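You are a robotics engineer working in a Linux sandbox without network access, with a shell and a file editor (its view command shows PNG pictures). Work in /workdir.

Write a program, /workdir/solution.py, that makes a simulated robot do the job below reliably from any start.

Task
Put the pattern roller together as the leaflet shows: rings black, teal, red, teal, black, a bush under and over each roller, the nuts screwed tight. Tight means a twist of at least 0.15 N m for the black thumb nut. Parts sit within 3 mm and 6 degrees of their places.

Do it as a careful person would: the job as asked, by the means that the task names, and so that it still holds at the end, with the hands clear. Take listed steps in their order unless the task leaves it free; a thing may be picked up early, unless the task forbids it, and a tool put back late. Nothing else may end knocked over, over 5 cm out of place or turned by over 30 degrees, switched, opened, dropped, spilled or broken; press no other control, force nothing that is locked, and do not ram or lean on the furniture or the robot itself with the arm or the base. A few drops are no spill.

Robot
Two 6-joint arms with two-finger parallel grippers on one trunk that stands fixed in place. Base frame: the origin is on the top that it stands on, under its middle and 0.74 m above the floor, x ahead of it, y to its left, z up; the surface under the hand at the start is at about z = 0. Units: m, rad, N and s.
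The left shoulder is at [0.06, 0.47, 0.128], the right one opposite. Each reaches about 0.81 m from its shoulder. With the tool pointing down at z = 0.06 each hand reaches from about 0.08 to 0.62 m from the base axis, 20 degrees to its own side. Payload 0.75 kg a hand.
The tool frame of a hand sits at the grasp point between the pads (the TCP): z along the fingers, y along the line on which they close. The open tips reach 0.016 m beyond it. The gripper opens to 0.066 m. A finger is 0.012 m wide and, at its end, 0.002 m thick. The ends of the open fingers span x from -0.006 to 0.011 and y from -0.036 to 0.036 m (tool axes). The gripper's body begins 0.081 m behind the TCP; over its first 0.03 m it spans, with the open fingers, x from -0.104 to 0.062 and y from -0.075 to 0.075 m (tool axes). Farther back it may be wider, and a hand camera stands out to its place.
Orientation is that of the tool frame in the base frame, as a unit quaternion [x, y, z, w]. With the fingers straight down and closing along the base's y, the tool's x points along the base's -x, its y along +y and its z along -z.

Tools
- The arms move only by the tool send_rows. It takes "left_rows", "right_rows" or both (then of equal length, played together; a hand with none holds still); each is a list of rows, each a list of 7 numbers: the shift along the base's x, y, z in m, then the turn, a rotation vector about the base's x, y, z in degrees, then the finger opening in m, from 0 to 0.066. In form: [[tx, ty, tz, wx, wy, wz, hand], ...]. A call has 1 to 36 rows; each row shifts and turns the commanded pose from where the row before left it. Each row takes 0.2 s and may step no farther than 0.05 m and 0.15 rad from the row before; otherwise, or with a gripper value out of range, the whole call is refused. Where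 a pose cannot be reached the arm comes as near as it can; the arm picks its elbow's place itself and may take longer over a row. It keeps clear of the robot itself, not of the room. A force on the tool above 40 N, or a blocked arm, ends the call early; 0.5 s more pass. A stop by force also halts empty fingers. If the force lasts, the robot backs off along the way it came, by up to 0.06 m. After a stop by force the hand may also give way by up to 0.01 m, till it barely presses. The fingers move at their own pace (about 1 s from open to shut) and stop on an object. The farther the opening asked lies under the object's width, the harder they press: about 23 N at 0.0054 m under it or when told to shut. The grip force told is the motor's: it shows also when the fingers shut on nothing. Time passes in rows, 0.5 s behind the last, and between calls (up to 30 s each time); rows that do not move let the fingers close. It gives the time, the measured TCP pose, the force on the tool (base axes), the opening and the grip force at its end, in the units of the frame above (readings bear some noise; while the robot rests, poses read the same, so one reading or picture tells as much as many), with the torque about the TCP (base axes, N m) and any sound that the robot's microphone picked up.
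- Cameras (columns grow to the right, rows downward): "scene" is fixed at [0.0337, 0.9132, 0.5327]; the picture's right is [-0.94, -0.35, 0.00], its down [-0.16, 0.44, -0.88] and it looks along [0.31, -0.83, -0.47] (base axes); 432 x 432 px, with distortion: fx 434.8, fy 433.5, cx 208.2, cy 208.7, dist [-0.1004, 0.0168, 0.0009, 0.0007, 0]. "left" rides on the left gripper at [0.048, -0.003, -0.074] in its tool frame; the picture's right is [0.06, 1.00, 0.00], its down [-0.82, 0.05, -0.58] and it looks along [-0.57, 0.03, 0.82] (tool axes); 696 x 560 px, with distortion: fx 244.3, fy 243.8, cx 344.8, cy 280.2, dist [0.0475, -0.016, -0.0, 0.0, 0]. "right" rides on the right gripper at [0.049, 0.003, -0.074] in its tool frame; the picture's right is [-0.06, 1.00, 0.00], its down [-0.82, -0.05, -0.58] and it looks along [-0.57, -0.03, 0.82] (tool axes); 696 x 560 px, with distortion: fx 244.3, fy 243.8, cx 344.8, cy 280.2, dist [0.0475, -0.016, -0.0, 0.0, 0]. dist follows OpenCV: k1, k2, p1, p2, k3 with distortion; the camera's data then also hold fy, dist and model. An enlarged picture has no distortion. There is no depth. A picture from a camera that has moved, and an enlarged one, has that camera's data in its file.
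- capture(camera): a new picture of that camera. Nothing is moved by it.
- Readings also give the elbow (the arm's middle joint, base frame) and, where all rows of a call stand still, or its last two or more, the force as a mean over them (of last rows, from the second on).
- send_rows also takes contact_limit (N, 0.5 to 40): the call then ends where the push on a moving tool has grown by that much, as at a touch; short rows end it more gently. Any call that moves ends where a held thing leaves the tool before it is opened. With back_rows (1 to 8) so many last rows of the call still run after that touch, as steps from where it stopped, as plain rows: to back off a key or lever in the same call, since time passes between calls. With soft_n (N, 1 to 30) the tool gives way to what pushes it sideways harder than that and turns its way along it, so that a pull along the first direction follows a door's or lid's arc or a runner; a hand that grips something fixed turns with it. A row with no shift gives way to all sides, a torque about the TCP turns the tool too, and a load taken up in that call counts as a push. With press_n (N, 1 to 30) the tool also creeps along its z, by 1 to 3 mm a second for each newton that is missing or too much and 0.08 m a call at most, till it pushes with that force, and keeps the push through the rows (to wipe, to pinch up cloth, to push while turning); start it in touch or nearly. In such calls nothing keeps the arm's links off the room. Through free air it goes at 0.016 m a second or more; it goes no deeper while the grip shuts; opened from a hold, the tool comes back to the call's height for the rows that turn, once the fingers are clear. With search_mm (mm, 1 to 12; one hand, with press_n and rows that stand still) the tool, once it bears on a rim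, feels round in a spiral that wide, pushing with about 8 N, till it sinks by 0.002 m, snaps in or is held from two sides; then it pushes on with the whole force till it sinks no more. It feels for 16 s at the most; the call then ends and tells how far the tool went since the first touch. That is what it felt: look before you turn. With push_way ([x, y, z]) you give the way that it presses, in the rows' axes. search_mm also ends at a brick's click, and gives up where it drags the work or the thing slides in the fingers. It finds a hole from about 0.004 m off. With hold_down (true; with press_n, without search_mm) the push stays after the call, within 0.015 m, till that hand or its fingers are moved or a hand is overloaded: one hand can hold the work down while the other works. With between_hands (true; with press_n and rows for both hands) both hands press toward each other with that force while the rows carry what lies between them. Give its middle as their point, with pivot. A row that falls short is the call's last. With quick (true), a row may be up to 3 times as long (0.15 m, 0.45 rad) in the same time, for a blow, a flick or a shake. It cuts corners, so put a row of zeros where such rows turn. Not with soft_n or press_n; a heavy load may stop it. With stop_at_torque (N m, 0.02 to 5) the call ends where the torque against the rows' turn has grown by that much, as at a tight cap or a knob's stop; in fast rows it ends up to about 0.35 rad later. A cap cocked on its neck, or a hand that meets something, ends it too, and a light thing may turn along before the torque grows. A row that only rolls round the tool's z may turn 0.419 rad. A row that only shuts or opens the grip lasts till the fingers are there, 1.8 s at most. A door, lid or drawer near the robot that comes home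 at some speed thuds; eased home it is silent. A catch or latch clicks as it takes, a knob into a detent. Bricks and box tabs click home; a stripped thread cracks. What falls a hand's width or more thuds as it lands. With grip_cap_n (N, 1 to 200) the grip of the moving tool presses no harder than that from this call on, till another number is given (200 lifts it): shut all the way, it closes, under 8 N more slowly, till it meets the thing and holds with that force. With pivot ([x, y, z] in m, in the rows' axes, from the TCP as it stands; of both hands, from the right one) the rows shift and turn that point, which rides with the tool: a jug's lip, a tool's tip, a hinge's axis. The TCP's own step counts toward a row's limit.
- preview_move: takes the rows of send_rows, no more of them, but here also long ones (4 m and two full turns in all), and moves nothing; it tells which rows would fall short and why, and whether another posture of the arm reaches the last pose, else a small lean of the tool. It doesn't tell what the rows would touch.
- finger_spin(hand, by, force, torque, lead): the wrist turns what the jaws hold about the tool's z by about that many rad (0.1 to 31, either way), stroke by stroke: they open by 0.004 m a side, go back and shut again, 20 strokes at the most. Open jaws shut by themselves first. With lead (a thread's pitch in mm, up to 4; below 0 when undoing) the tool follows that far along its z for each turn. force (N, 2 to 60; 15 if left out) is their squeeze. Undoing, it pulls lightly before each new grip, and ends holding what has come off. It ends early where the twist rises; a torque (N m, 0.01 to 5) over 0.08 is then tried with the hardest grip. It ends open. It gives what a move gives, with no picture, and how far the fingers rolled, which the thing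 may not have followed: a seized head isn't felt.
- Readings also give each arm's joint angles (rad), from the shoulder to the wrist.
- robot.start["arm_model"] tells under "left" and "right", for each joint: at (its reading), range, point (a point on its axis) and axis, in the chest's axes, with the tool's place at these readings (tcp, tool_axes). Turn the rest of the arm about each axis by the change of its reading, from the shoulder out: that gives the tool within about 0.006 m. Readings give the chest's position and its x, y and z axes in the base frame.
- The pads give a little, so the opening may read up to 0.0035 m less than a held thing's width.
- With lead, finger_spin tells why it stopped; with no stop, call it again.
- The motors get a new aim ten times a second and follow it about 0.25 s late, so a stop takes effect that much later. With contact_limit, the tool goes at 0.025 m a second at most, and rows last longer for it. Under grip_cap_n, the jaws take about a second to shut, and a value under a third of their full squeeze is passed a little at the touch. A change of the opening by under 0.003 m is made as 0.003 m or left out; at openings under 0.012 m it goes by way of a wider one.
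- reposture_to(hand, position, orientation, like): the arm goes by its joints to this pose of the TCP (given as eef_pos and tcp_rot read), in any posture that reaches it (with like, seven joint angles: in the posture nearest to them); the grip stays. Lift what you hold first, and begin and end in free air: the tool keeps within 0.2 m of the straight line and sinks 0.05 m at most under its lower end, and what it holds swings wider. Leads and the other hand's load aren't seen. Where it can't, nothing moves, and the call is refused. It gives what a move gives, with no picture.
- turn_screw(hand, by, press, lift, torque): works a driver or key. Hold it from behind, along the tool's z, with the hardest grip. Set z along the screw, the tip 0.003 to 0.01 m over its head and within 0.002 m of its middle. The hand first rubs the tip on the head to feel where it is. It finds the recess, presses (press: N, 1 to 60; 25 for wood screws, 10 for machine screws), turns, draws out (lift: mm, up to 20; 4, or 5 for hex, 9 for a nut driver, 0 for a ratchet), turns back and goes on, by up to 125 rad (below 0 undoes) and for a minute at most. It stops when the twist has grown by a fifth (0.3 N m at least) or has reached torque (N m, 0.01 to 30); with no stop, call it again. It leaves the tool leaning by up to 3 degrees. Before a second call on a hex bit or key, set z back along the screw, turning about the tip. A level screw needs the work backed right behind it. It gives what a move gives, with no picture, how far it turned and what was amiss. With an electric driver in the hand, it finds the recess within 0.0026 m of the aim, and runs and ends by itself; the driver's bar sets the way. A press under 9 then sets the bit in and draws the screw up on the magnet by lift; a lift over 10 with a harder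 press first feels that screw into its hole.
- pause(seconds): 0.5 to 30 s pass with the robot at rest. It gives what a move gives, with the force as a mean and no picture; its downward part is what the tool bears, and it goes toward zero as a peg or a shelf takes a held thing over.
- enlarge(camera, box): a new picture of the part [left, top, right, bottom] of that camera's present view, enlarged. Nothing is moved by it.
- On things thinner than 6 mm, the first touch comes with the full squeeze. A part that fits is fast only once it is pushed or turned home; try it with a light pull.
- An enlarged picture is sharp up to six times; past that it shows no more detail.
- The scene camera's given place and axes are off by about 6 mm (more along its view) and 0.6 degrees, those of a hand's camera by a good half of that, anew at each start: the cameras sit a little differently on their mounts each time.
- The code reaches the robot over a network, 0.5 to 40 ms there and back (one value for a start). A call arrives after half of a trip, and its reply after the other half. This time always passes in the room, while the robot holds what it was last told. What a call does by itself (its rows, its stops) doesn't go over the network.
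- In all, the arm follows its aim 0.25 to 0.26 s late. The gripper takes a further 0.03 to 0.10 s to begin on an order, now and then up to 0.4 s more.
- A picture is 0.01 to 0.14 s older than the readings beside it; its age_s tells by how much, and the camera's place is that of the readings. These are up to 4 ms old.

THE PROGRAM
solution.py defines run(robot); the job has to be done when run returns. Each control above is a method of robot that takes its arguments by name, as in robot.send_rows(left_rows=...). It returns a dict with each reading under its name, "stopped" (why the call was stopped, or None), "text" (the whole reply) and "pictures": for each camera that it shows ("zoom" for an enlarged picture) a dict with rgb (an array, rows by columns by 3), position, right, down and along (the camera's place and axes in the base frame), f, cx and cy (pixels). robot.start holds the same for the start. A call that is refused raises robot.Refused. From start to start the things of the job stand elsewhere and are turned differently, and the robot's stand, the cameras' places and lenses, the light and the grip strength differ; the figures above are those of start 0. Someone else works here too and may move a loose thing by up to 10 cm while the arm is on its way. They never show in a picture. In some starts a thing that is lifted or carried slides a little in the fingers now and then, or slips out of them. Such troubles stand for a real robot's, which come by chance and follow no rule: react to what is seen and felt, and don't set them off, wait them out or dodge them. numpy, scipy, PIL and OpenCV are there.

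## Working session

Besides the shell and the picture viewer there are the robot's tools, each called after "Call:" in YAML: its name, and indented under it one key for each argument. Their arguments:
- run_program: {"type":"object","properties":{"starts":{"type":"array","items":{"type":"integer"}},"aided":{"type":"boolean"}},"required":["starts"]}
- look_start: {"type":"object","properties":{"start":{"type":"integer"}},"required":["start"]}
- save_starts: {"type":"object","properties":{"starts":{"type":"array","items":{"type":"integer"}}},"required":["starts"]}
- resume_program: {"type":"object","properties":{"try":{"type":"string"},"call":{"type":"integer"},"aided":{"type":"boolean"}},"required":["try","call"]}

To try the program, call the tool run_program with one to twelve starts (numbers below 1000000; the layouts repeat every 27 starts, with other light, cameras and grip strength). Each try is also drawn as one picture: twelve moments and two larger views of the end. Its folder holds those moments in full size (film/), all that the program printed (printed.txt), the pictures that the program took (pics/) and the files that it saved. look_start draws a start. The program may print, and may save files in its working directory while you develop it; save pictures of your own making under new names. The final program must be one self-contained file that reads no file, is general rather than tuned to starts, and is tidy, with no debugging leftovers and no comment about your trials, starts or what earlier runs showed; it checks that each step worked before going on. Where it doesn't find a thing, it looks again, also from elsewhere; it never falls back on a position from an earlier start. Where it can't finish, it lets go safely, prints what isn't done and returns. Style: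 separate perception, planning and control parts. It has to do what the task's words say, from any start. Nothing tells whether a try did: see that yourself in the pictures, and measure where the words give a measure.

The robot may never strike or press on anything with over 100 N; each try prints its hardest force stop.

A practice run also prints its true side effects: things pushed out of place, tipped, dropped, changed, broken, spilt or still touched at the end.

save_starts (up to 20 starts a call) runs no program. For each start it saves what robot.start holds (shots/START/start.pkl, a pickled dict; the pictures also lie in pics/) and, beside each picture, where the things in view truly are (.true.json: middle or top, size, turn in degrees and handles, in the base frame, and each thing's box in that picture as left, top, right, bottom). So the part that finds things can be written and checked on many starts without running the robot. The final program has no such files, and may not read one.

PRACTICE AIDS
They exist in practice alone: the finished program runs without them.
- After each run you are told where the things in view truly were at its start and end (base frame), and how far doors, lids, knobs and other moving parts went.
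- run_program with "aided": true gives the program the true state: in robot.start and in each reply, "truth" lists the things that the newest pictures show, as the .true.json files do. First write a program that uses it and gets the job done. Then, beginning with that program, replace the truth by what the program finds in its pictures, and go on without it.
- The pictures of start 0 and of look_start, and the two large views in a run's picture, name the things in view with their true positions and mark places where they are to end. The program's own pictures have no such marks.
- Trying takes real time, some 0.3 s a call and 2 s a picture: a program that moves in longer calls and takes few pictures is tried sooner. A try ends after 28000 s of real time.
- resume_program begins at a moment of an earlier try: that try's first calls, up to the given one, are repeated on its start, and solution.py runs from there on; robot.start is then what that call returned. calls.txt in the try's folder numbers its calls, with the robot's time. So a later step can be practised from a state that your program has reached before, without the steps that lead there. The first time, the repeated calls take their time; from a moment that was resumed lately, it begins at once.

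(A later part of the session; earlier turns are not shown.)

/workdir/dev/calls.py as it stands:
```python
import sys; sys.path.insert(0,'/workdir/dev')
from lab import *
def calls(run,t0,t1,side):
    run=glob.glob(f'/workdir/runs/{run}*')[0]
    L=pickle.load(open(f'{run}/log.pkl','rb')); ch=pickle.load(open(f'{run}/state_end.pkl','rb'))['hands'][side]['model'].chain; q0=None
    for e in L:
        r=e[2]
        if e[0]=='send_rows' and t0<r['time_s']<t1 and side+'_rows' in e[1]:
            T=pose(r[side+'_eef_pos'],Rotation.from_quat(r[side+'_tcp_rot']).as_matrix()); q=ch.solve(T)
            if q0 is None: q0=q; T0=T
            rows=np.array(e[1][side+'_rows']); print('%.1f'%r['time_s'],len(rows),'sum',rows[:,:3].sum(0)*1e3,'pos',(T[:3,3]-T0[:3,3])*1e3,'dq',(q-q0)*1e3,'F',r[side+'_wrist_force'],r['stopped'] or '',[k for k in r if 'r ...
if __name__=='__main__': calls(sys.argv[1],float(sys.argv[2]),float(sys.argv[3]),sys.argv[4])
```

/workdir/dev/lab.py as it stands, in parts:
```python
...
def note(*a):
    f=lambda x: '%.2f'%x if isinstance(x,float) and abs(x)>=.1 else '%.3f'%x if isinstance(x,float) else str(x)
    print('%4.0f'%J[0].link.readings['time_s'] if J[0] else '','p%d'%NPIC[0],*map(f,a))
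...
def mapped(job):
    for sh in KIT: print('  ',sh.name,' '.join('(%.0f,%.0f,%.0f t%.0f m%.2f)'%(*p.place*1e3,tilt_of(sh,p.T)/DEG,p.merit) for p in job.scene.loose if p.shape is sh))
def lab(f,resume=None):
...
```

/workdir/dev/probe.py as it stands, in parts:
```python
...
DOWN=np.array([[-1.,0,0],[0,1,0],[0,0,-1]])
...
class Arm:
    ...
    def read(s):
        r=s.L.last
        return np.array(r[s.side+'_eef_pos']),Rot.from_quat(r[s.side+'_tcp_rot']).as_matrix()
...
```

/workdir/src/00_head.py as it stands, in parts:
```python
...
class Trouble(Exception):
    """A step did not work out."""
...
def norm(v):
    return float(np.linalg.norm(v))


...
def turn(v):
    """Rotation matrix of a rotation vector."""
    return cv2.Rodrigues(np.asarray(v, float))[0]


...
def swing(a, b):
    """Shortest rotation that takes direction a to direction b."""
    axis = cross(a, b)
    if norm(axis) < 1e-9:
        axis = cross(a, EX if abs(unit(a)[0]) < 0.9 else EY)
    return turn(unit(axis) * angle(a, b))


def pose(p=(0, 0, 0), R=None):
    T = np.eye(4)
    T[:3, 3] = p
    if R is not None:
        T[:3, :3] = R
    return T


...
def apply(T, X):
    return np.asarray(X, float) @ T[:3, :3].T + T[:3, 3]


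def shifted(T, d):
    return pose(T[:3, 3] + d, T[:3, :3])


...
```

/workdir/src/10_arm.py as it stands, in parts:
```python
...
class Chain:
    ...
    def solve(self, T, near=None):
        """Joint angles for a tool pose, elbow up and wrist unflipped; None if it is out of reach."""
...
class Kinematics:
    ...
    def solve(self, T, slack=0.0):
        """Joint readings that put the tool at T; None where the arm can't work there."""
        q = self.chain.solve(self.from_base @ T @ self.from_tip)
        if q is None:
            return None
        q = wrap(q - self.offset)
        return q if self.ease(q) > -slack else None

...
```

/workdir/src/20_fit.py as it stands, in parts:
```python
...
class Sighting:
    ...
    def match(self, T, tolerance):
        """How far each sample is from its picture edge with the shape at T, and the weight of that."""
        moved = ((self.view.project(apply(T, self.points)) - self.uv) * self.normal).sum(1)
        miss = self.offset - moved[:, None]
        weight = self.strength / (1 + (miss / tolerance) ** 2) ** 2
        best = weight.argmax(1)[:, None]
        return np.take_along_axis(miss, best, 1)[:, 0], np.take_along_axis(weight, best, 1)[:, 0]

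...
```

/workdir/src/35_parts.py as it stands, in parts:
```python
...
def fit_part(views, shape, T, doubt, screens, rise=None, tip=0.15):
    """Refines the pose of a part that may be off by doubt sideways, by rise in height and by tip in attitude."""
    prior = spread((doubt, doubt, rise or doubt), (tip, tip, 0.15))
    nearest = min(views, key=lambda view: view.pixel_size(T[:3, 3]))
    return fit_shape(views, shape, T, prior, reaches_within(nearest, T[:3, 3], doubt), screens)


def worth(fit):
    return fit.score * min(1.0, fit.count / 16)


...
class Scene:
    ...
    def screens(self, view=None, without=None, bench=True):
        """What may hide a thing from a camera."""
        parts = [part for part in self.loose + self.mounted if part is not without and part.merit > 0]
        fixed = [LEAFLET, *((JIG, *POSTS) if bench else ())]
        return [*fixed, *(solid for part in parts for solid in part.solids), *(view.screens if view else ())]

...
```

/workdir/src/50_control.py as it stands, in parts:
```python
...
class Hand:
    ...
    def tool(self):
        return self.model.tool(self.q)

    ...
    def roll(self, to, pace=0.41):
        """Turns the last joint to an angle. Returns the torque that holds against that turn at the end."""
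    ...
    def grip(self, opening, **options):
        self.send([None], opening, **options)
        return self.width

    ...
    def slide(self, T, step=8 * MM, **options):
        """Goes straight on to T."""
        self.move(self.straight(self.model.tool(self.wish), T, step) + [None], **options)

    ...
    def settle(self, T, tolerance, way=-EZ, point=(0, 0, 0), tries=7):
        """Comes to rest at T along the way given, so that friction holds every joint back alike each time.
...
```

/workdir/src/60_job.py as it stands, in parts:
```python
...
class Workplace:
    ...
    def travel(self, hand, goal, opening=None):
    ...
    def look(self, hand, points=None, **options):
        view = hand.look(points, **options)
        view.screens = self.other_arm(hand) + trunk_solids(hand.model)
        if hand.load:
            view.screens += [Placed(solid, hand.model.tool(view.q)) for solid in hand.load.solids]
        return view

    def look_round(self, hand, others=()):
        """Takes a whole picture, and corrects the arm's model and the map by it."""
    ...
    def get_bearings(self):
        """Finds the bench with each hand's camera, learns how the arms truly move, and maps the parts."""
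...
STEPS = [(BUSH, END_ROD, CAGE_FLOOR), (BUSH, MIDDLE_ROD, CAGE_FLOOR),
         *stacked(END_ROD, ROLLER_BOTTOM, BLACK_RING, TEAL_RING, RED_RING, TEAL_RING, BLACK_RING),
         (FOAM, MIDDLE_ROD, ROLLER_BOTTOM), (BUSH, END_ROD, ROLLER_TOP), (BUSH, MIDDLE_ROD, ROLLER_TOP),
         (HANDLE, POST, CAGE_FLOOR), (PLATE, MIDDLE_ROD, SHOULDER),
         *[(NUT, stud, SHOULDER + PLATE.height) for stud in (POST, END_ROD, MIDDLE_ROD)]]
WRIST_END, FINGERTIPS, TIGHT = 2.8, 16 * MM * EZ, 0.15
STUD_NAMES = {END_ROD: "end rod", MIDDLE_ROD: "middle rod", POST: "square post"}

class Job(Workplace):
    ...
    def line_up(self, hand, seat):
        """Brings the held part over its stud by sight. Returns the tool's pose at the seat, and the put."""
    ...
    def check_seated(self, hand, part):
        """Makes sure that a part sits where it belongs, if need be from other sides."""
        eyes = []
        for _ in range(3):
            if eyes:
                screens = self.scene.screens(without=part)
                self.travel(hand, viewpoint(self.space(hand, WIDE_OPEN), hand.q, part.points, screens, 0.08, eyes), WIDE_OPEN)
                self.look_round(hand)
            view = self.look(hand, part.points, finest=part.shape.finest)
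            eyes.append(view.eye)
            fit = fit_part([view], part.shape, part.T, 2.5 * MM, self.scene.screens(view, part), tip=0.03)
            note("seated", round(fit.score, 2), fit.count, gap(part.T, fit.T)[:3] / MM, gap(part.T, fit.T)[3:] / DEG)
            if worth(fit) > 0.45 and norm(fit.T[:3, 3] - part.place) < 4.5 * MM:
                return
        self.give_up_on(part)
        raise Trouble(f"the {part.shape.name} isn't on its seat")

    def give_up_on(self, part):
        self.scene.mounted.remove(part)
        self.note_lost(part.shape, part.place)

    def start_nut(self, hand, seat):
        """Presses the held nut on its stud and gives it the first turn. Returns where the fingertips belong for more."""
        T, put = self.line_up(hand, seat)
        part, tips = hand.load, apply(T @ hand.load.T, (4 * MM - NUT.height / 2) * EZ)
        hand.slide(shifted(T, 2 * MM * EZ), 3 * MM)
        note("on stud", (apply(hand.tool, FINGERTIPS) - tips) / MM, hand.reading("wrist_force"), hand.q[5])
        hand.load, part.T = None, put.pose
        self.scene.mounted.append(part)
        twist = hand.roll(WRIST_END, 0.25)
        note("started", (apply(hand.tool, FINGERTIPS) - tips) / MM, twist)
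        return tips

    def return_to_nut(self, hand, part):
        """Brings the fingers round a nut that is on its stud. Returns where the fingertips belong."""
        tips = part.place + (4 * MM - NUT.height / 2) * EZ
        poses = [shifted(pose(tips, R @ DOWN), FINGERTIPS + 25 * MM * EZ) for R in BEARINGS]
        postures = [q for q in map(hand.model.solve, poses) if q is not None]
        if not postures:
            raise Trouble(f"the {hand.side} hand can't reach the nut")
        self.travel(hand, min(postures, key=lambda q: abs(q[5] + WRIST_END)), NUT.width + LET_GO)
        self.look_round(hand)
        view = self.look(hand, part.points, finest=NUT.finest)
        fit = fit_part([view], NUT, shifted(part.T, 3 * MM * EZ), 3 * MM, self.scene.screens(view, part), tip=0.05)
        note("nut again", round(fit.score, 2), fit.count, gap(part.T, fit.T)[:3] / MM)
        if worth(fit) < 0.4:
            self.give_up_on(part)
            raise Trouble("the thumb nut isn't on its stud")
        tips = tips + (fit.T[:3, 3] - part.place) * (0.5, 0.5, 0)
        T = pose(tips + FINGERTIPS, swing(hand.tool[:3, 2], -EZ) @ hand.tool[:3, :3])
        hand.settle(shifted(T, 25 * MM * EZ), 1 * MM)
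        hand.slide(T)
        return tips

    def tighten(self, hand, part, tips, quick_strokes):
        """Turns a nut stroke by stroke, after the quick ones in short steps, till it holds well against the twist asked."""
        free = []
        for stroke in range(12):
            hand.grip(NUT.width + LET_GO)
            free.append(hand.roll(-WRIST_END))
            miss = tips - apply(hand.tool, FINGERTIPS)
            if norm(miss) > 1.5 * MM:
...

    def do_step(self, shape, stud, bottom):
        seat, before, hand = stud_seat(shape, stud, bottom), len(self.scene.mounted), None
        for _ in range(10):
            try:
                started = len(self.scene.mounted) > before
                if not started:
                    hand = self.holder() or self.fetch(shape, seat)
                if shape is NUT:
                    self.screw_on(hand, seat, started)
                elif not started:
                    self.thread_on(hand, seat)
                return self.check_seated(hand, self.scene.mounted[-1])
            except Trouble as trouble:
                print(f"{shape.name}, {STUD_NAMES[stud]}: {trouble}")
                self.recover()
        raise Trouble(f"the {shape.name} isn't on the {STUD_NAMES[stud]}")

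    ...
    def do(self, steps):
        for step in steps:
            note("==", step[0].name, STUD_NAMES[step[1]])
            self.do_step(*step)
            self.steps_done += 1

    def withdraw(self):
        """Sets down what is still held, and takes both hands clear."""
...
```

```bash
cd /workdir; python - <<'E'
import sys; sys.path.insert(0,'dev')
from lab import *
L=pickle.load(open('runs/027_start2/log.pkl','rb'))
seen=set()
for e in L:
    r=e[2]
    for l in r.get('text','').split('\n'):
        k=''.join(c for c in l if not c.isdigit() and c not in '-.')[:60]
        if k not in seen and not l.startswith(('left_','right_')): seen.add(k); print(r.get('time_s'),e[0],l[:250])
E
python dev/calls.py 027 925 960 left | cut -c1-220; python dev/calls.py 027 1110 1160 left | cut -c1-220
```

```text
718.5 start 1.72 times; it has an f, cx and cy of its own
719.6 send_rows time_s: 719.6
719.6 send_rows right joints allow a turn about the tool's z of: [3.665, -2.443]
719.6 send_rows chest position: [-0.0001, -0.0, 0.128]
719.6 send_rows chest axes: [[1.0, 0.0, 0.0], [0.0, 1.0, 0.0], [0.0, 0.0, 1.0]]
None capture taken
889.3 send_rows left joints allow a turn about the tool's z of: [3.142, -2.793]
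925.1 5 sum [-0.4 -0.4 -0.5] pos [0. 0. 0.] dq [0. 0. 0. 0. 0. 0.] F [9.2, -11.2, 3.1]  
926.6 5 sum [-0.5 -0.2 -0.4] pos [-2.  -0.5 -1.9] dq [ -3.7  -6.7  16.6  -1.2 -14.1  -1.6] F [9.2, -12.0, 3.8]  
928.2 5 sum [0.7 0.1 0.8] pos [-1.1  0.  -0.1] dq [ 0.1 -0.2  0.6 -4.8  2.6 -0.1] F [9.4, -12.2, 3.8]  
929.7 5 sum [  0.2  -0.2 -11.2] pos [-1.6 -0.7 -4.2] dq [ -0.9 -14.4  35.8  -6.6 -37.3  -1.2] F [8.5, -9.8, 7.7]  
934.6 22 sum [0. 0. 0.] pos [-3.4 -1.7 -5. ] dq [  -5.6  -14.7   39.1   -6.1  -39.4 5437.3] F [-0.6, 0.5, 1.4]  
935.6 1 sum [0. 0. 0.] pos [-3.4 -1.6 -5.1] dq [  -5.5  -15.2   40.1   -6.   -40.1 5443.7] F [3.5, -5.8, 4.1]  
938.9 14 sum [0. 0. 0.] pos [-4.5 -0.2 -6.1] dq [  -6.2  -15.8   44.6   -4.8  -35.8 -140.3] F [-0.7, 0.4, -0.1]  
939.9 2 sum [  6.8   1.  -13.2] pos [ -0.6  -0.8 -14. ] dq [   1.4    4.1   40.2   -8.1  -40.1 -136. ] F [-9.0, 10.3, -0.4]  
940.8 1 sum [0. 0. 0.] pos [ -0.7  -1.6 -13.9] dq [   1.8    5.5   37.5  -11.9  -40.  -135.6] F [-8.0, 8.5, -0.4]  
944.2 14 sum [0. 0. 0.] pos [  0.1  -1.8 -13.9] dq [   2.2    3.    41.2  -10.1  -47.6 5440. ] F [1.2, -5.5, 6.3]  
945.1 1 sum [0. 0. 0.] pos [  2.9   0.8 -14.2] dq [   8.2    4.    41.    -4.9  -45.  5448.6] F [1.0, -0.5, 4.0]  
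948.6 14 sum [0. 0. 0.] pos [ -5.1  -7.  -13.1] dq [ -11.8    2.    39.7  -14.   -52.1 -119.4] F [-0.5, -1.6, 4.6]  
949.5 2 sum [2.2 5.3 9.7] pos [ -5.4  -6.7 -13.3] dq [ -11.1   -5.    51.2  -16.   -63.5 -116.3] F [7.0, -18.1, 4.4]  
955.0 1 sum [0. 0. 0.] pos [ -6.9  -6.4 -12.8] dq [ -11.1   -5.9   51.   -21.3  -58.  -100.6] F [1.6, -9.5, 0.1]  
956.3 1 sum [0. 0. 0.] pos [ -6.8  -6.2 -12.8] dq [ -10.9   -7.8   53.8  -20.8  -60.9 -106. ] F [3.0, -9.8, 0.4]  
957.8 5 sum [-1.1 -5.2 20.9] pos [ 0.3  0.3 11.6] dq [   6.    -5.8  -30.3  -11.6   26.1 -122.8] F [-7.8, 9.8, -5.5]  
958.9 3 sum [5.5 4.5 0.2] pos [ 6.4  4.8 13. ] dq [  23.4   -0.5  -43.3  -13.6   39.2 -286.2] F [-9.3, 10.8, -5.4]  
1111.4 5 sum [-1.2  0.3  3. ] pos [0. 0. 0.] dq [0. 0. 0. 0. 0. 0.] F [12.8, -18.5, 7.0]  
1113.0 5 sum [ 0.   0.7 -0.3] pos [-0.3  0.9 -0.5] dq [  0.3 -10.4  20.4   0.1 -11.9  -5.6] F [4.2, -4.8, -0.9]  
1114.6 5 sum [  0.2  -0.1 -11. ] pos [-0.2 -0.1 -6.8] dq [ -2.4 -25.9  69.2   4.5 -54.2  -7. ] F [11.7, -18.1, 8.1]  
1119.7 23 sum [0. 0. 0.] pos [-0.7 -0.1 -6.9] dq [  -3.7  -30.5   77.8    5.7  -60.2 5490.6] F [2.1, -3.7, -1.7]  
1120.6 1 sum [0. 0. 0.] pos [-1.3  0.5 -9.3] dq [  -3.2  -35.    94.1    3.3  -69.  5494.5] F [10.3, -17.0, 5.2]  
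1124.0 14 sum [0. 0. 0.] pos [-2.7  1.5 -8.5] dq [ -4.5 -34.1  90.4   3.4 -58.1 -86.6] F [-5.3, 8.1, -6.1]  
1124.9 2 sum [  6.6   1.7 -13. ] pos [  0.2   0.6 -10.6] dq [  0.  -30.4  90.4   1.6 -68.7 -88.4] F [1.1, -2.2, 3.5]  
1125.8 1 sum [0. 0. 0.] pos [  0.1   0.6 -10.8] dq [ -0.1 -31.   92.1   1.6 -69.9 -88.6] F [0.1, -1.6, 4.6]  
1129.2 14 sum [0. 0. 0.] pos [  0.    0.5 -12.7] dq [  -0.7  -28.9   95.1    2.3  -71.7 5492.9] F [-5.9, 8.1, 0.0]  
1130.1 1 sum [0. 0. 0.] pos [  1.4   1.1 -13.3] dq [   2.   -28.4   96.2    3.2  -73.6 5505.8] F [4.3, -5.0, 4.5]  
1133.4 14 sum [0. 0. 0.] pos [  1.7   1.6 -13.8] dq [  2.3 -28.2  97.8   5.2 -73.5 -74.3] F [3.5, -5.1, 3.2]  
1134.5 2 sum [-6.9 -1.  11.2] pos [  0.6   2.  -12.9] dq [  1.8 -28.1  94.7   2.6 -66.5 -93.6] F [8.8, -12.8, 3.2]  
1135.4 1 sum [0. 0. 0.] pos [  0.    1.7 -13.2] dq [  0.8 -26.5  93.1   1.8 -64.5 -94.8] F [4.8, -6.2, 0.1]  
1138.7 14 sum [0. 0. 0.] pos [ -0.6   0.4 -13.3] dq [  -3.4  -27.8   95.4    6.6  -70.4 5467.7] F [11.2, -16.8, 3.0]  
1139.7 1 sum [0. 0. 0.] pos [ -1.8   2.1 -12.9] dq [  -3.1  -26.5   92.7    5.5  -57.5 5476.8] F [-1.4, 1.8, -3.9]  
1143.0 14 sum [0. 0. 0.] pos [ -1.5   0.9 -12.6] dq [  -3.5  -30.4   97.7    4.2  -68.2 -104.2] F [11.7, -17.5, 4.7]  
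1144.1 1 sum [0. 0. 0.] pos [ -1.1   1.3 -13.1] dq [  -2.2  -31.5  101.4    3.7  -70.6 -113.2] F [6.5, -10.6, 0.5]  
1147.5 14 sum [0. 0. 0.] pos [ -0.7   0.6 -13.3] dq [  -2.2  -32.3  103.1    3.4  -76.2 5466.1] F [1.5, -2.5, -0.9]  
1148.4 1 sum [0. 0. 0.] pos [ -2.5   2.  -12.8] dq [  -3.3  -31.5  101.     2.4  -63.5 5479.6] F [0.0, -0.1, -4.2]  
1151.7 14 sum [0. 0. 0.] pos [-2.1  2.  -7.8] dq [  -3.8  -37.4   93.9    5.7  -61.  -103.9] F [3.6, -3.2, 1.0]  
1152.7 2 sum [  6.9   0.4 -13.3] pos [  1.    1.1 -11.8] dq [   1.1  -35.1  102.7    3.7  -79.1 -110. ] F [0.6, -2.3, 4.5]  
1153.6 1 sum [0. 0. 0.] pos [  0.7   0.6 -12.1] dq [   0.8  -34.7  102.9    1.7  -80.4 -109.2] F [0.1, -1.8, 5.1]  
1156.9 14 sum [0. 0. 0.] pos [  5.4  -0.9 -13.3] dq [   8.   -31.1   99.3   -0.9  -96.1 5469.9] F [1.1, -2.4, 0.6]  
1157.6 1 sum [0. 0. 0.] pos [  4.2  -1.2 -13.3] dq [   5.8  -28.5   94.9   -1.2  -90.1 5484.9] F [0.1, -2.3, 2.7]  
1158.6 1 sum [0. 0. 0.] pos [  5.6   3.3 -13.1] dq [  10.8  -27.1   93.1    4.6  -73.3 5498.5] F [1.3, -0.9, 4.5]  
```

```bash
cd /workdir; python - <<'E'
import sys; sys.path.insert(0,'dev')
from lab import *
st=pickle.load(open('runs/027_start2/state_end.pkl','rb'))
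for side in ('left','right'):
    m=st['hands'][side]['model']; c=m.chain; print(side,'upper',c.upper,'fore',c.fore,'tool',c.tool,'lean',c.lean,'errors',(m.errors*1e3).round(0),'sh',apply(m.base,c.shoulder)*1e3)
    for stud in (POST,MIDDLE_ROD,END_ROD):
        s=''
        for up in (7,15,23,30,40):
            T=pose((0,stud,.161+.016+up*MM),DOWN); q=c.solve(m.from_base@T@m.from_tip)
            s+=' %d:%s'%(up,'-' if q is None else '%.2f/%.2f'%(q[2]-c.lean,q[2]-m.offset[2]-c.lean))
        print('  ',stud,s)
E
```

```text
left upper 0.30592043083128656 fore 0.29993889377671584 tool 0.19973970561708554 lean 0.19581478908267227 errors [  -1.    1.    2.  -34.  -40. -115.   33.   56.    0.   -2.   -3. -113.    1.    0.   -1.    1.   -1.   -1.] sh [-276.7  431.5  128. ]
   -0.05325  7:- 15:- 23:- 30:- 40:-
   0.0  7:0.66/0.66 15:0.62/0.62 23:0.58/0.58 30:0.54/0.54 40:0.48/0.48
   0.05325  7:0.98/0.98 15:0.96/0.95 23:0.93/0.92 30:0.90/0.90 40:0.86/0.86
right upper 0.3058762821795767 fore 0.29996948178106386 tool 0.19975056946101555 lean 0.19608375622565327 errors [  0.  -0.   8. -35.   8.  13.  -3.  11.   1.  -3.  -6.  16.   0.   1.  -0.  -0.  -2.   0.] sh [-266.2 -509.1  128.7]
   -0.05325  7:0.52/0.51 15:0.47/0.46 23:0.41/0.41 30:0.36/0.35 40:0.26/0.25
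   0.0  7:- 15:- 23:- 30:- 40:-
   0.05325  7:- 15:- 23:- 30:- 40:-
```

```bash
cd /workdir; python - <<'E'
p='src/60_job.py'; s=open(p).read()
old=s[s.index("    def start_nut(self"):s.index("    def do_step(self")]
s=s.replace(old,'''    def start_nut(self, hand, seat):
        """Presses the held nut on its stud and gives it the first turn. Returns the middle of its seat."""
        T, put = self.line_up(hand, seat)
        part, foot = hand.load, apply(T @ hand.load.T, -NUT.height / 2 * EZ)
        hand.slide(shifted(T, 2 * MM * EZ), 3 * MM)
        note("on stud", (apply(hand.tool @ part.T, -NUT.height / 2 * EZ) - foot) / MM, hand.q[5])
        hand.load, part.T = None, put.pose
        self.scene.mounted.append(part)
        try:
            twist = hand.roll(WRIST_END, 0.25)
            note("started", (apply(hand.tool, FINGERTIPS) - foot) / MM, twist)
        finally:
            self.leave_nut(hand)
        return foot

    def leave_nut(self, hand):
        hand.grip(NUT_OPENING)
        hand.slide(shifted(hand.model.tool(hand.wish), ABOVE_NUT))

    def return_to_nut(self, hand, part):
        """Brings the open fingers over a nut that is on its stud. Returns the middle of its seat."""
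        foot = part.place - NUT.height / 2 * EZ
        poses = [pose(foot + FINGERTIPS + ABOVE_NUT + 10 * MM * EZ, R @ DOWN) for R in BEARINGS]
        postures = [q for q in map(hand.model.solve, poses) if q is not None]
        if not postures:
            raise Trouble(f"the {hand.side} hand can't reach the nut")
        self.travel(hand, min(postures, key=lambda q: abs(q[5] + WRIST_END)), NUT_OPENING)
        self.look_round(hand)
        view = self.look(hand, part.points, finest=NUT.finest)
        fit = fit_part([view], NUT, shifted(part.T, 4 * MM * EZ), 3 * MM, self.scene.screens(view, part), tip=0.05)
        note("nut again", round(fit.score, 2), fit.count, gap(part.T, fit.T)[:3] / MM)
        return foot + (fit.T[:3, 3] - part.place) * (0.5, 0.5, 0) * (worth(fit) > 0.4)

    def grip_nut(self, hand, tips):
        """From above a nut, grips it with the fingertips at this point."""
        R = hand.model.tool(hand.wish)[:3, :3]
        T = pose(tips + FINGERTIPS, swing(R[:, 2], -EZ) @ R)
        off = hand.settle(shifted(T, ABOVE_NUT), 1.2 * MM)
        hand.slide(T)
        short = hand.tool[2, 3] - T[2, 3]
        if short > 1.5 * MM:
            hand.slide(shifted(T, (0.5 * MM - min(short, 5 * MM)) * EZ))
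        note("at nut", off / MM, short / MM, (apply(hand.tool, FINGERTIPS) - tips) / MM)
        return abs(hand.grip(0) - NUT.width) < 6 * MM

    def tighten(self, hand, part, foot, quick_strokes):
        """Turns a nut stroke by stroke, after the quick ones in short steps, till it holds well against the twist asked."""
        free, twists = [], [0.0]
        for stroke in range(12):
            free.append(hand.roll(-WRIST_END))
            quick_strokes *= twists[-1] < 0.8 * TIGHT
            try:
                if not self.grip_nut(hand, foot + (7 + max(0, quick_strokes - stroke)) * MM * EZ):
                    self.give_up_on(part)
                    raise Trouble("the thumb nut isn't on its stud")
                twists = [0.0] * 4
                while hand.wish[5] < WRIST_END:
                    step = 2 * WRIST_END if stroke < quick_strokes else 0.4 if twists[-1] < 0.5 * TIGHT else 0.1
                    twists.append(hand.roll(min(WRIST_END, hand.wish[5] + step)) - np.median(free))
                    if np.mean(twists[-2:]) > 2 * TIGHT or np.mean(twists[-4:]) > 1.5 * TIGHT:
                        return
            finally:
                note("turned", stroke, free[-1], (np.array(twists[4:]) * 100).astype(int), hand.wish[5], hand.width / MM, (apply(hand.tool, FINGERTIPS) - foot) / MM)
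                self.leave_nut(hand)
        raise Trouble("the thumb nut doesn't get tight")

    def screw_on(self, hand, seat, started):
        foot = self.return_to_nut(hand, self.scene.mounted[-1]) if started else self.start_nut(hand, seat)
        self.tighten(hand, self.scene.mounted[-1], foot, 0 if started else 3)

''')
s=s.replace("WRIST_END, FINGERTIPS, TIGHT = 2.8, 16 * MM * EZ, 0.15","WRIST_END, FINGERTIPS, TIGHT = 2.8, 16 * MM * EZ, 0.15\nNUT_OPENING, ABOVE_NUT = NUT.width + 13 * MM, 15 * MM * EZ")
s=s.replace('''            fit = fit_part([view], part.shape, part.T, 2.5 * MM, self.scene.screens(view, part), tip=0.03)
            note("seated"''','''            fit = fit_part([view], part.shape, part.T, 2.5 * MM, self.scene.screens(view, part), tip=0.03)
            off = fit.T[:3, 3] - part.place - 1.5 * MM * EZ
            note("seated"''')
s=s.replace("norm(fit.T[:3, 3] - part.place) < 4.5 * MM","norm(off) < 4 * MM")
open(p,'w').write(s)
E
cat > solution.py <<'E'
import sys; sys.path.insert(0,'/workdir/dev')
from lab import *
def main(job):
    job.get_bearings(); mapped(job)
    try: job.do(STEPS)
    finally: job.withdraw()
run=lab(main)
E
python -c "import solution"; cat dev/truth.py | head -30
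```

```text
import json,glob,numpy as np
def truth(s):
    out=[]
    for f in sorted(glob.glob(f'/workdir/shots/{s}/pics/*.true.json')):
        d=json.load(open(f)); L=d if isinstance(d,list) else d.get('things',d)
        for t in L:
            if not any(o['name']==t['name'] and np.linalg.norm(np.subtract(o['centre'],t['centre']))<.004 for o in out): out.append(t)
    return out
def layout(k):
    out=[]
    for s in range(k,120,27):
        for t in truth(s):
            if not any(o['name']==t['name'] and np.linalg.norm(np.subtract(o['centre'],t['centre']))<.008 for o in out): out.append(t)
    return out
```

Call:
run_program:
  starts: [108,109,111,115,116,117]

```text
start 108: the program ran to its end; ended at 482 s after 256 calls; force stops 0; side effects: none; picture: runs/028_start108/film.png
truly, at the start (base frame, m): white bush middle [0.393, -0.004, 0.019], turned 148.0 degrees; white bush middle [0.355, 0.406, 0.019], turned -112.0 degrees; white bush middle [0.501, 0.457, 0.005], turned -108.0 degrees; white bush middle [0.42, 0.379, 0.019], turned 115.0 degrees; foam feed roller middle [0.414, -0.148, 0.062], turned -103.0 degrees; black stripe ring middle [0.487, 0.304, 0.021], turned -96.0 degrees; teal dot ring middle [0.267, 0.365, 0.023], turned -97.0 degrees; red leaf ring middle [0.162, 0.222, 0.026], turned -87.0 degrees; teal dot ring middle [0.219, 0.292, 0.023], turned 94.0 degrees; black stripe ring middle [0.393, 0.232, 0.021], turned 59.0 degrees; roller handle middle [0.265, -0.277, 0.07], turned -90.0 degrees; blue side plate middle [0.455, 0.04, 0.029], turned -90.0 degrees; black thumb nut middle [0.489, -0.26, 0.024], turned -22.0 degrees; black thumb nut middle [0.3, -0.157, 0.024], turned 112.0 degrees; black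 thumb nut middle [0.412, -0.254, 0.024], turned 128.0 degrees; cork block middle [0.35, -0.49, 0.014], turned 0.0 degrees
truly, at the end (base frame, m): white bush middle [0.33, 0.093, 0.045], turned 134.0 degrees; white bush middle [0.355, 0.406, 0.019], turned -112.0 degrees; white bush middle [0.501, 0.457, 0.005], turned -108.0 degrees; white bush middle [0.33, 0.041, 0.046], turned 40.0 degrees; foam feed roller middle [0.414, -0.148, 0.062], turned -103.0 degrees; black stripe ring middle [0.487, 0.304, 0.021], turned -96.0 degrees; teal dot ring middle [0.331, 0.093, 0.124], turned 173.0 degrees; red leaf ring middle [0.33, 0.093, 0.098], turned 33.0 degrees; teal dot ring middle [0.33, 0.093, 0.071], turned -11.0 degrees; black stripe ring middle [0.331, 0.093, 0.056], turned 4.0 degrees; roller handle middle [0.265, -0.277, 0.07], turned -90.0 degrees; blue side plate middle [0.455, 0.04, 0.029], turned -90.0 degrees; black thumb nut middle [0.3, -0.157, 0.024], turned 112.0 degrees; black thumb nut middle [0.412, -0.254, 0.024], turned 128.0 degrees; cork block middle [0.35, -0.49, 0.014], turned 0.0 degrees; putty tub middle [0.345, -0.575, 0.019], turned -90.0 degrees

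start 109: the program ran to its end; ended at 1135 s after 749 calls; force stops 0; side effects: none; picture: runs/028_start109/film.png
truly, at the start (base frame, m): white bush middle [0.479, 0.224, 0.019], turned -75.0 degrees; white bush middle [0.522, 0.311, 0.012], turned 112.0 degrees; white bush middle [0.483, 0.438, 0.019], turned -59.0 degrees; white bush middle [0.33, 0.424, 0.019], turned -29.0 degrees; foam feed roller middle [0.342, -0.091, 0.062], turned 70.0 degrees; black stripe ring middle [0.205, 0.436, 0.021], turned 54.0 degrees; teal dot ring middle [0.177, 0.145, 0.02], turned 35.0 degrees; red leaf ring middle [0.281, 0.172, 0.032], turned 142.0 degrees; teal dot ring middle [0.357, 0.27, 0.023], turned -95.0 degrees; black stripe ring middle [0.371, 0.193, 0.021], turned -178.0 degrees; roller handle middle [0.198, -0.188, 0.043], turned -47.0 degrees; blue side plate middle [0.455, 0.04, 0.029], turned -90.0 degrees; black thumb nut middle [0.53, -0.36, 0.01], turned 15.0 degrees; black thumb nut middle [0.404, -0.303, 0.024], turned -82.0 degrees; black thumb nut middle [0.354, -0.377, 0.024], turned -154.0 degrees; roller cage middle [0.33, 0.04, 0.094], turned -90.0 degrees
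truly, at the end (base frame, m): white bush middle [0.33, 0.094, 0.15], turned -46.0 degrees; foam feed roller middle [0.33, 0.04, 0.098], turned 55.0 degrees; black stripe ring middle [0.33, 0.093, 0.056], turned 150.0 degrees; teal dot ring middle [0.331, 0.094, 0.071], turned 138.0 degrees; red leaf ring middle [0.33, 0.094, 0.098], turned 96.0 degrees; teal dot ring middle [0.33, 0.094, 0.124], turned -171.0 degrees; black stripe ring middle [0.33, 0.094, 0.139], turned 178.0 degrees; roller handle middle [0.33, -0.074, 0.098], turned -90.0 degrees; blue side plate middle [0.33, 0.04, 0.159], turned -91.0 degrees; black thumb nut middle [0.53, -0.36, 0.01], turned 15.0 degrees; black thumb nut middle [0.33, -0.013, 0.172], turned -62.0 degrees; black thumb nut middle [0.33, 0.093, 0.171], turned -141.0 degrees; cork block middle [0.35, -0.49, 0.014], turned 0.0 degrees; putty tub middle [0.345, -0.575, 0.019], turned -90.0 degrees; chalk box middle [0.35, -0.658, 0.011], turned 0.0 degrees; green t-shirt middle [0.106, -0.715, 0.042], its own corners (two of the hem, then the upper outer ends) [[-0.017, -0.717, 0.004], [0.121, -0.695, 0.001], [0.014, -0.841, 0.002], [0.033, -0.653, 0.001]], the middle of its top edge [0.235, -0.745, 0.004], 13% lying open

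start 111: the program ran to its end; ended at 484 s after 253 calls; force stops 0; side effects: none; picture: runs/028_start111/film.png
truly, at the start (base frame, m): white bush middle [0.414, 0.088, 0.019], turned 17.0 degrees; white bush middle [0.468, 0.405, 0.019], turned -41.0 degrees; white bush middle [0.424, 0.284, 0.019], turned -135.0 degrees; white bush middle [0.527, 0.353, 0.005], turned -19.0 degrees; foam feed roller middle [0.393, -0.066, 0.062], turned 1.0 degrees; black stripe ring middle [0.209, 0.418, 0.021], turned 79.0 degrees; teal dot ring middle [0.206, 0.159, 0.023], turned 123.0 degrees; red leaf ring middle [0.167, 0.258, 0.027], turned -10.0 degrees; teal dot ring middle [0.273, 0.266, 0.023], turned 21.0 degrees; black stripe ring middle [0.344, 0.17, 0.021], turned -132.0 degrees; roller handle middle [0.265, -0.277, 0.07], turned -90.0 degrees; blue side plate middle [0.455, 0.04, 0.029], turned -90.0 degrees; black thumb nut middle [0.475, -0.319, 0.024], turned -79.0 degrees; black thumb nut middle [0.196, -0.255, 0.024], turned -68.0 degrees; black thumb nut middle [0.129, -0.147, 0.012], turned -140.0 degrees; roller cage middle [0.33, 0.04, 0.094], turned -90.0 degrees
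truly, at the end (base frame, m): white bush middle [0.468, 0.405, 0.019], turned -41.0 degrees; white bush middle [0.33, 0.04, 0.046], turned 31.0 degrees; white bush middle [0.527, 0.353, 0.005], turned -19.0 degrees; foam feed roller middle [0.393, -0.066, 0.062], turned 1.0 degrees; black stripe ring middle [0.209, 0.418, 0.021], turned 79.0 degrees; teal dot ring middle [0.329, 0.093, 0.071], turned 93.0 degrees; red leaf ring middle [0.329, 0.093, 0.098], turned 110.0 degrees; teal dot ring middle [0.329, 0.093, 0.124], turned 127.0 degrees; black stripe ring middle [0.33, 0.093, 0.056], turned -112.0 degrees; roller handle middle [0.265, -0.277, 0.07], turned -90.0 degrees; blue side plate middle [0.455, 0.04, 0.029], turned -90.0 degrees; black thumb nut middle [0.475, -0.319, 0.024], turned -79.0 degrees; black thumb nut middle [0.196, -0.255, 0.024], turned -68.0 degrees; black thumb nut middle [0.129, -0.147, 0.012], turned -140.0 degrees; cork block middle [0.35, -0.49, 0.014], turned 0.0 degrees; putty tub middle [0.345, -0.575, 0.019], turned -90.0 degrees

start 115: the program ran to its end; ended at 416 s after 221 calls; force stops 0; side effects: none; picture: runs/028_start115/film.png
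truly, at the start (base frame, m): white bush middle [0.402, 0.099, 0.019], turned -90.0 degrees; white bush middle [0.196, 0.403, 0.019], turned -164.0 degrees; white bush middle [0.389, 0.366, 0.019], turned -52.0 degrees; white bush middle [0.453, 0.452, 0.011], turned -179.0 degrees; foam feed roller middle [0.386, -0.162, 0.062], turned -72.0 degrees; black stripe ring middle [0.33, 0.429, 0.021], turned 168.0 degrees; teal dot ring middle [0.224, 0.059, 0.023], turned -16.0 degrees; red leaf ring middle [0.32, 0.334, 0.032], turned 50.0 degrees; teal dot ring middle [0.178, 0.176, 0.02], turned -17.0 degrees; black stripe ring middle [0.379, 0.162, 0.021], turned -85.0 degrees; roller handle middle [0.265, -0.277, 0.07], turned -90.0 degrees; blue side plate middle [0.455, 0.04, 0.029], turned -90.0 degrees; black thumb nut middle [0.556, -0.278, 0.01], turned 89.0 degrees; black thumb nut middle [0.288, -0.153, 0.024], turned -109.0 degrees; black thumb nut middle [0.418, -0.359, 0.024], turned 11.0 degrees; roller cage middle [0.33, 0.04, 0.094], turned -90.0 degrees
truly, at the end (base frame, m): white bush middle [0.196, 0.403, 0.019], turned -164.0 degrees; white bush middle [0.33, 0.041, 0.046], turned 107.0 degrees; white bush middle [0.453, 0.452, 0.011], turned -179.0 degrees; foam feed roller middle [0.386, -0.162, 0.062], turned -72.0 degrees; black stripe ring middle [0.33, 0.429, 0.021], turned 168.0 degrees; teal dot ring middle [0.329, 0.094, 0.124], turned -11.0 degrees; red leaf ring middle [0.329, 0.094, 0.098], turned -11.0 degrees; teal dot ring middle [0.329, 0.094, 0.071], turned 139.0 degrees; black stripe ring middle [0.329, 0.094, 0.056], turned -79.0 degrees; roller handle middle [0.265, -0.277, 0.07], turned -90.0 degrees; blue side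 plate middle [0.455, 0.04, 0.029], turned -90.0 degrees; black thumb nut middle [0.556, -0.278, 0.01], turned 89.0 degrees; black thumb nut middle [0.288, -0.153, 0.024], turned -109.0 degrees; black thumb nut middle [0.418, -0.359, 0.024], turned 11.0 degrees; cork block middle [0.35, -0.49, 0.014], turned 0.0 degrees; putty tub middle [0.345, -0.575, 0.019], turned -90.0 degrees

start 116: the program ran to its end; ended at 452 s after 246 calls; force stops 0; side effects: none; picture: runs/028_start116/film.png
truly, at the start (base frame, m): white bush middle [0.423, -0.014, 0.019], turned -175.0 degrees; white bush middle [0.47, 0.396, 0.019], turned 147.0 degrees; white bush middle [0.415, 0.272, 0.019], turned -5.0 degrees; white bush middle [0.373, 0.41, 0.019], turned -42.0 degrees; foam feed roller middle [0.488, -0.209, 0.062], turned 117.0 degrees; black stripe ring middle [0.215, 0.366, 0.021], turned 135.0 degrees; teal dot ring middle [0.2, 0.218, 0.023], turned -173.0 degrees; red leaf ring middle [0.247, 0.046, 0.032], turned 62.0 degrees; teal dot ring middle [0.312, 0.249, 0.023], turned 89.0 degrees; black stripe ring middle [0.406, 0.158, 0.021], turned 53.0 degrees; roller handle middle [0.181, -0.093, 0.036], turned 86.0 degrees; blue side plate middle [0.469, 0.026, 0.029], turned -90.0 degrees; black thumb nut middle [0.521, -0.327, 0.024], turned 170.0 degrees; black thumb nut middle [0.366, -0.334, 0.024], turned 126.0 degrees; black thumb nut middle [0.3, -0.403, 0.024], turned 174.0 degrees; roller cage middle [0.344, 0.026, 0.094], turned -90.0 degrees
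truly, at the end (base frame, m): white bush middle [0.423, -0.014, 0.019], turned -175.0 degrees; white bush middle [0.47, 0.396, 0.019], turned 147.0 degrees; white bush middle [0.343, 0.027, 0.046], turned 108.0 degrees; foam feed roller middle [0.488, -0.209, 0.062], turned 117.0 degrees; black stripe ring middle [0.215, 0.366, 0.021], turned 135.0 degrees; teal dot ring middle [0.344, 0.08, 0.071], turned -127.0 degrees; red leaf ring middle [0.344, 0.08, 0.098], turned 62.0 degrees; teal dot ring middle [0.343, 0.08, 0.124], turned 43.0 degrees; black stripe ring middle [0.343, 0.079, 0.056], turned 59.0 degrees; roller handle middle [0.181, -0.093, 0.036], turned 86.0 degrees; blue side plate middle [0.469, 0.026, 0.029], turned -90.0 degrees; black thumb nut middle [0.521, -0.327, 0.024], turned 170.0 degrees; black thumb nut middle [0.366, -0.334, 0.024], turned 126.0 degrees; black thumb nut middle [0.3, -0.403, 0.024], turned 174.0 degrees; cork block middle [0.35, -0.49, 0.014], turned 0.0 degrees; putty tub middle [0.345, -0.575, 0.019], turned -90.0 degrees

start 117: the program ran to its end; ended at 766 s after 480 calls; force stops 0; side effects: none; picture: runs/028_start117/film.png
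truly, at the start (base frame, m): white bush middle [0.414, 0.128, 0.019], turned -107.0 degrees; white bush middle [0.282, 0.436, 0.019], turned -151.0 degrees; white bush middle [0.303, 0.374, 0.019], turned -131.0 degrees; white bush middle [0.394, 0.475, 0.005], turned -49.0 degrees; foam feed roller middle [0.321, -0.141, 0.062], turned 9.0 degrees; black stripe ring middle [0.529, 0.419, 0.016], turned 12.0 degrees; teal dot ring middle [0.165, 0.235, 0.017], turned 156.0 degrees; red leaf ring middle [0.198, 0.356, 0.032], turned -140.0 degrees; teal dot ring middle [0.18, 0.037, 0.021], turned 180.0 degrees; black stripe ring middle [0.365, 0.24, 0.021], turned -90.0 degrees; roller handle middle [0.213, -0.211, 0.027], turned 37.0 degrees; blue side plate middle [0.455, 0.04, 0.029], turned -90.0 degrees; black thumb nut middle [0.454, -0.326, 0.024], turned -87.0 degrees; black thumb nut middle [0.24, -0.085, 0.024], turned -98.0 degrees; black thumb nut middle [0.309, -0.287, 0.024], turned -147.0 degrees; roller cage middle [0.33, 0.04, 0.094], turned -90.0 degrees
truly, at the end (base frame, m): white bush middle [0.33, 0.092, 0.15], turned -138.0 degrees; white bush middle [0.329, 0.04, 0.151], turned -122.0 degrees; foam feed roller middle [0.33, 0.04, 0.098], turned -35.0 degrees; black stripe ring middle [0.33, 0.094, 0.139], turned -99.0 degrees; teal dot ring middle [0.33, 0.093, 0.124], turned -93.0 degrees; red leaf ring middle [0.33, 0.093, 0.098], turned 147.0 degrees; teal dot ring middle [0.33, 0.094, 0.071], turned -106.0 degrees; black stripe ring middle [0.33, 0.093, 0.056], turned -171.0 degrees; roller handle middle [0.471, -0.174, 0.028], turned 45.0 degrees; blue side plate middle [0.455, 0.04, 0.029], turned -90.0 degrees; black thumb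 nut middle [0.454, -0.326, 0.024], turned -87.0 degrees; black thumb nut middle [0.24, -0.085, 0.024], turned -98.0 degrees; black thumb nut middle [0.309, -0.287, 0.024], turned -147.0 degrees; cork block middle [0.35, -0.49, 0.014], turned 0.0 degrees; putty tub middle [0.345, -0.575, 0.019], turned -90.0 degrees; chalk box middle [0.35, -0.658, 0.011], turned 0.0 degrees
```

```bash
cd /workdir; cat > dev/sum.py <<'E'
"sum.py RUN : troubles and step times of each start"
import sys,glob,re
for d in sorted(glob.glob(f'/workdir/runs/{sys.argv[1]}*')):
    try: L=open(d+'/out.txt').read().split('\n')
    except: L=open(d+'/printed.txt').read().split('\n')
    print('#',d.split('/')[-1],' '.join(l.split()[3]+':'+l.split()[0] for l in L if ' step ' in l and ' call ' in l), [l for l in L if ' end cpu' in l])
    t='';last=None;n=0
    for l in L:
        if re.match(r'\s*\d+ p\d+',l):
            t=' '.join(l.split()[:2])
            if 'restage' in l: print('   ',l[:110])
        elif l and not l.startswith(' ') and not l.startswith('Traceback'):
            if l==last: n+=1; continue
            if n: print('      x',n+1)
            print('   ',t,l[:150]); last=l; n=0
    if n: print('      x',n+1)
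E
python dev/sum.py 028
```

```text
# 028_start108 0:93 1:173 2:230 3:278 4:325 5:372 6:409 [' 482 p86 end cpu 101']
    188 p29 white bush, middle rod: the white bush isn't where it was
    413 p68 black ring, end rod: the black ring can't be gripped where it lies
      x 10
    473 p86 lab.Trouble: the black ring isn't on the end rod
# 028_start109 0:80 1:150 2:198 3:266 4:311 5:351 6:388 7:454 8:507 9:537 10:569 11:621 12:658 13:813 14:1006 ['1135 p186 end cpu 60']
    393 p71 black ring, end rod: the black ring isn't where it was
     823 p137 restage right (0, 0.0) True [-120.  -40.   24.] 0.060 [-0.2  0.  -1. ]
      x 2
    1024 p158 thumb nut, middle rod: the thumb nut isn't where it was
      x 10
    1117 p183 lab.Trouble: the thumb nut isn't on the middle rod
# 028_start111 0:93 1:155 2:217 3:264 4:319 5:358 6:413 [' 484 p83 end cpu 97']
    418 p65 black ring, end rod: the black ring can't be gripped where it lies
      x 10
    476 p83 lab.Trouble: the black ring isn't on the end rod
# 028_start115 0:86 1:152 2:197 3:238 4:277 5:308 6:342 [' 416 p80 end cpu 101']
    170 p29 white bush, middle rod: the white bush can't be made out in the fingers
    347 p62 black ring, end rod: the black ring can't be gripped where it lies
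      x 10
    408 p80 lab.Trouble: the black ring isn't on the end rod
# 028_start116 0:87 1:163 2:208 3:266 4:316 5:347 6:381 [' 452 p87 end cpu 104']
    87 p19 white bush, end rod: the white bush isn't where it was
      x 2
    386 p69 black ring, end rod: the black ring can't be gripped where it lies
      x 10
    444 p87 lab.Trouble: the black ring isn't on the end rod
# 028_start117 0:97 1:168 2:206 3:247 4:291 5:324 6:359 7:397 8:442 9:501 10:559 [' 766 p162 end cpu 56']
    442 p76 white bush, end rod: the white bush isn't where it was
    460 p81 white bush, end rod: the white bush is held so that it can't go on
      x 2
    521 p95 white bush, middle rod: the white bush is held so that it can't go on
      x 2
    578 p110 handle, square post: the handle isn't where it was
    607 p118 handle, square post: the stud can't be made out
      x 9
    761 p162 lab.Trouble: the handle isn't on the square post
```

```bash
cd /workdir; for s in 108 111 116; do grep -A8 "step 6" runs/028_start$s/out.txt | cut -c1-170; done; head -9 runs/028_start108/out.txt | cut -c1-200; cat dev/offline.py
```

```text
 409 p66 step 6 call 224 cpu 45
 413 p68 examine black ring [(0.8, 1), (0.8, 1), (0.06, 90), (0.05, 90), (0.04, 85)] [156.9 264.6  16.8]
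black ring, end rod: the black ring can't be gripped where it lies
 420 p70 examine black ring [(0.8, 1), (0.8, 1), (0.04, 90), (0.04, 83), (0.04, 87)] [157.1 265.1  17. ]
black ring, end rod: the black ring can't be gripped where it lies
 426 p72 examine black ring [(0.8, 1), (0.8, 1), (0.04, 88), (0.04, 84), (0.04, 90)] [157.4 264.9  17. ]
black ring, end rod: the black ring can't be gripped where it lies
 433 p74 examine black ring [(0.8, 1), (0.8, 1), (0.05, 89), (0.04, 88), (0.04, 85)] [157.3 265.1  16.7]
black ring, end rod: the black ring can't be gripped where it lies
 413 p63 step 6 call 221 cpu 42
 418 p65 examine black ring [(0.81, 1), (0.81, 1), (0.59, 4), (0.06, 86), (0.04, 86)] [-121.7  379.2   16. ]
black ring, end rod: the black ring can't be gripped where it lies
 425 p67 examine black ring [(0.81, 1), (0.81, 1), (0.6, 4), (0.04, 86), (0.04, 89)] [-121.4  379.2   16.1]
black ring, end rod: the black ring can't be gripped where it lies
 431 p69 examine black ring [(0.79, 1), (0.79, 1), (0.58, 4), (0.06, 89), (0.05, 89)] [-121.7  378.9   16.1]
black ring, end rod: the black ring can't be gripped where it lies
 438 p71 examine black ring [(0.81, 1), (0.81, 1), (0.6, 4), (0.06, 89), (0.04, 87)] [-121.5  379.1   16.4]
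black ring, end rod: the black ring can't be gripped where it lies
 381 p67 step 6 call 214 cpu 50
 386 p69 examine black ring [(0.81, 1), (0.81, 1), (0.59, 5), (0.07, 85), (0.06, 89)] [-128.5  341.5   16.3]
black ring, end rod: the black ring can't be gripped where it lies
 392 p71 examine black ring [(0.81, 1), (0.8, 1), (0.6, 5), (0.07, 90), (0.06, 89)] [-128.7  341.4   16.7]
black ring, end rod: the black ring can't be gripped where it lies
 399 p73 examine black ring [(0.8, 1), (0.8, 1), (0.61, 4), (0.07, 90), (0.06, 89)] [-128.9  341.2   16.9]
black ring, end rod: the black ring can't be gripped where it lies
 406 p75 examine black ring [(0.81, 1), (0.81, 1), (0.61, 5), (0.06, 89), (0.06, 88)] [-128.9  341.3   16.6]
black ring, end rod: the black ring can't be gripped where it lies
   foam roller (85,-191,61 t0 m0.90)
   red ring (-166,181,31 t9 m0.67)
   teal ring (-63,327,20 t1 m0.86) (-112,253,21 t2 m0.82)
   side plate (125,-0,28 t4 m0.87)
   handle (135,-113,28 t83 m0.76) (-65,-258,71 t2 m0.89)
   black ring (63,192,20 t2 m0.77) (158,265,20 t1 m0.83)
   white bush (25,368,18 t1 m0.76) (91,341,18 t1 m0.76) (64,-45,18 t2 m0.70) (167,414,11 t46 m0.55) (222,-248,10 t88 m0.65)
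   thumb nut (-30,-196,25 t0 m0.88) (79,-287,26 t87 m0.66) (-118,537,12 t76 m0.52) (159,-302,24 t3 m0.95) (-60,-355,26 t76 m0.57)
  93 p19 == white bush end rod
import sys; sys.path.insert(0,'/workdir/dev')
from lab import *
from truth import layout
NM={'white bush':BUSH,'red leaf ring':RED_RING,'black thumb nut':NUT,'foam feed roller':FOAM,'black stripe ring':BLACK_RING,'teal dot ring':TEAL_RING,'roller handle':HANDLE,'blue side plate':PLATE}
def models():
    s=pickle.load(open('/workdir/shots/0/start.pkl','rb')); out={}
    for side in('left','right'):
        C=Chain(s['arm_model'][side],np.array(s['chest position'])); T=pose(s[side+'_eef_pos'],Rotation.from_quat(s[side+'_tcp_rot']).as_matrix())
        m=Kinematics(C,inverse(T)@View(s['pictures'][side]).told); m.restart(pose([-.33,-.04,0])); out[side]=m
    return out
def scene_of(k,rng=np.random.default_rng(0)):
    S=Scene(); off=np.array([.344,.026,0]) if k==8 else np.array([.33,.04,0])
    for t in layout(k):
        if t['name'] not in NM: continue
        sh=NM[t['name']]; c=np.array(t['centre'])-off; tl=t['tilt']
        if sh is HANDLE:
            R=about_z((t['yaw']+90)*DEG)@(about_y(77*DEG) if tl>60 else turn(tl*DEG*EX)); T=pose(c+R@[0,.061,0],R)
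        elif tl<3 or tl>177: T=pose(c)
        else:
            b=np.abs(c[:2]-BOARD.centre[:2])-BOARD.half[:2]; o=np.sign(c[:2]-BOARD.centre[:2])*(b==b.max())
            T=pose(c,leaning(math.atan2(o[1],o[0]) if tl<70 else rng.uniform(0,6.28),tl))
        S.loose.append(Part(sh,T))
    return S
STEPS=[(BUSH,END_ROD,41),(BUSH,MIDDLE_ROD,41),(BLACK_RING,END_ROD,50),(TEAL_RING,END_ROD,63),(RED_RING,END_ROD,80),(TEAL_RING,END_ROD,116),(BLACK_RING,END_ROD,133),(FOAM,MIDDLE_ROD,50),(BUSH,END_ROD,146),(BUSH,MIDDLE_ROD,146),(HANDLE,POST,41),(PLATE,0,156)]
if __name__=='__main__':
  M=models(); park={s:M[s].solve(pose([-.08,.42*(1 if s=='left' else -1.1),.27],tool_axes(0))) for s in M}
  for k in map(int,sys.argv[1:]):
    S=scene_of(k); out=''; t0=time.time()
    for sh,stud,b in STEPS:
        seat=stud_seat(sh,stud,b*MM); best=None
        for part in S.trusted(sh):
            for s,m in M.items():
                o='left' if s=='right' else 'right'; oth=arm_solids(M[o],park[o])
                p=plan_transfer(m,S,oth,part,seat,park[s])
                if p and (best is None or p.cost<best[0].cost): best=(p,part,s,plan_put(m,S.solids(part)+oth,p.hold,seat))
        if best is None: out+=' '+sh.name.upper()+'!!'; part=S.trusted(sh)[0] if S.trusted(sh) else None
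        else:
            p,part,s,put=best; a=inverse(p.hold.held)[:3,2]; out+=' %s%s%.0f/%.1f/%.0f'%(sh.name[0],s[0].upper(),math.copysign(angle(a,-EZ),-p.hold.held[0,2])/DEG,p.cost,put.release*1e3)
        if part: S.loose.remove(part); part.T=seat.poses[0][0]; S.mounted.append(part)
    print(k,out,'%.0fs'%(time.time()-t0),flush=True)
```

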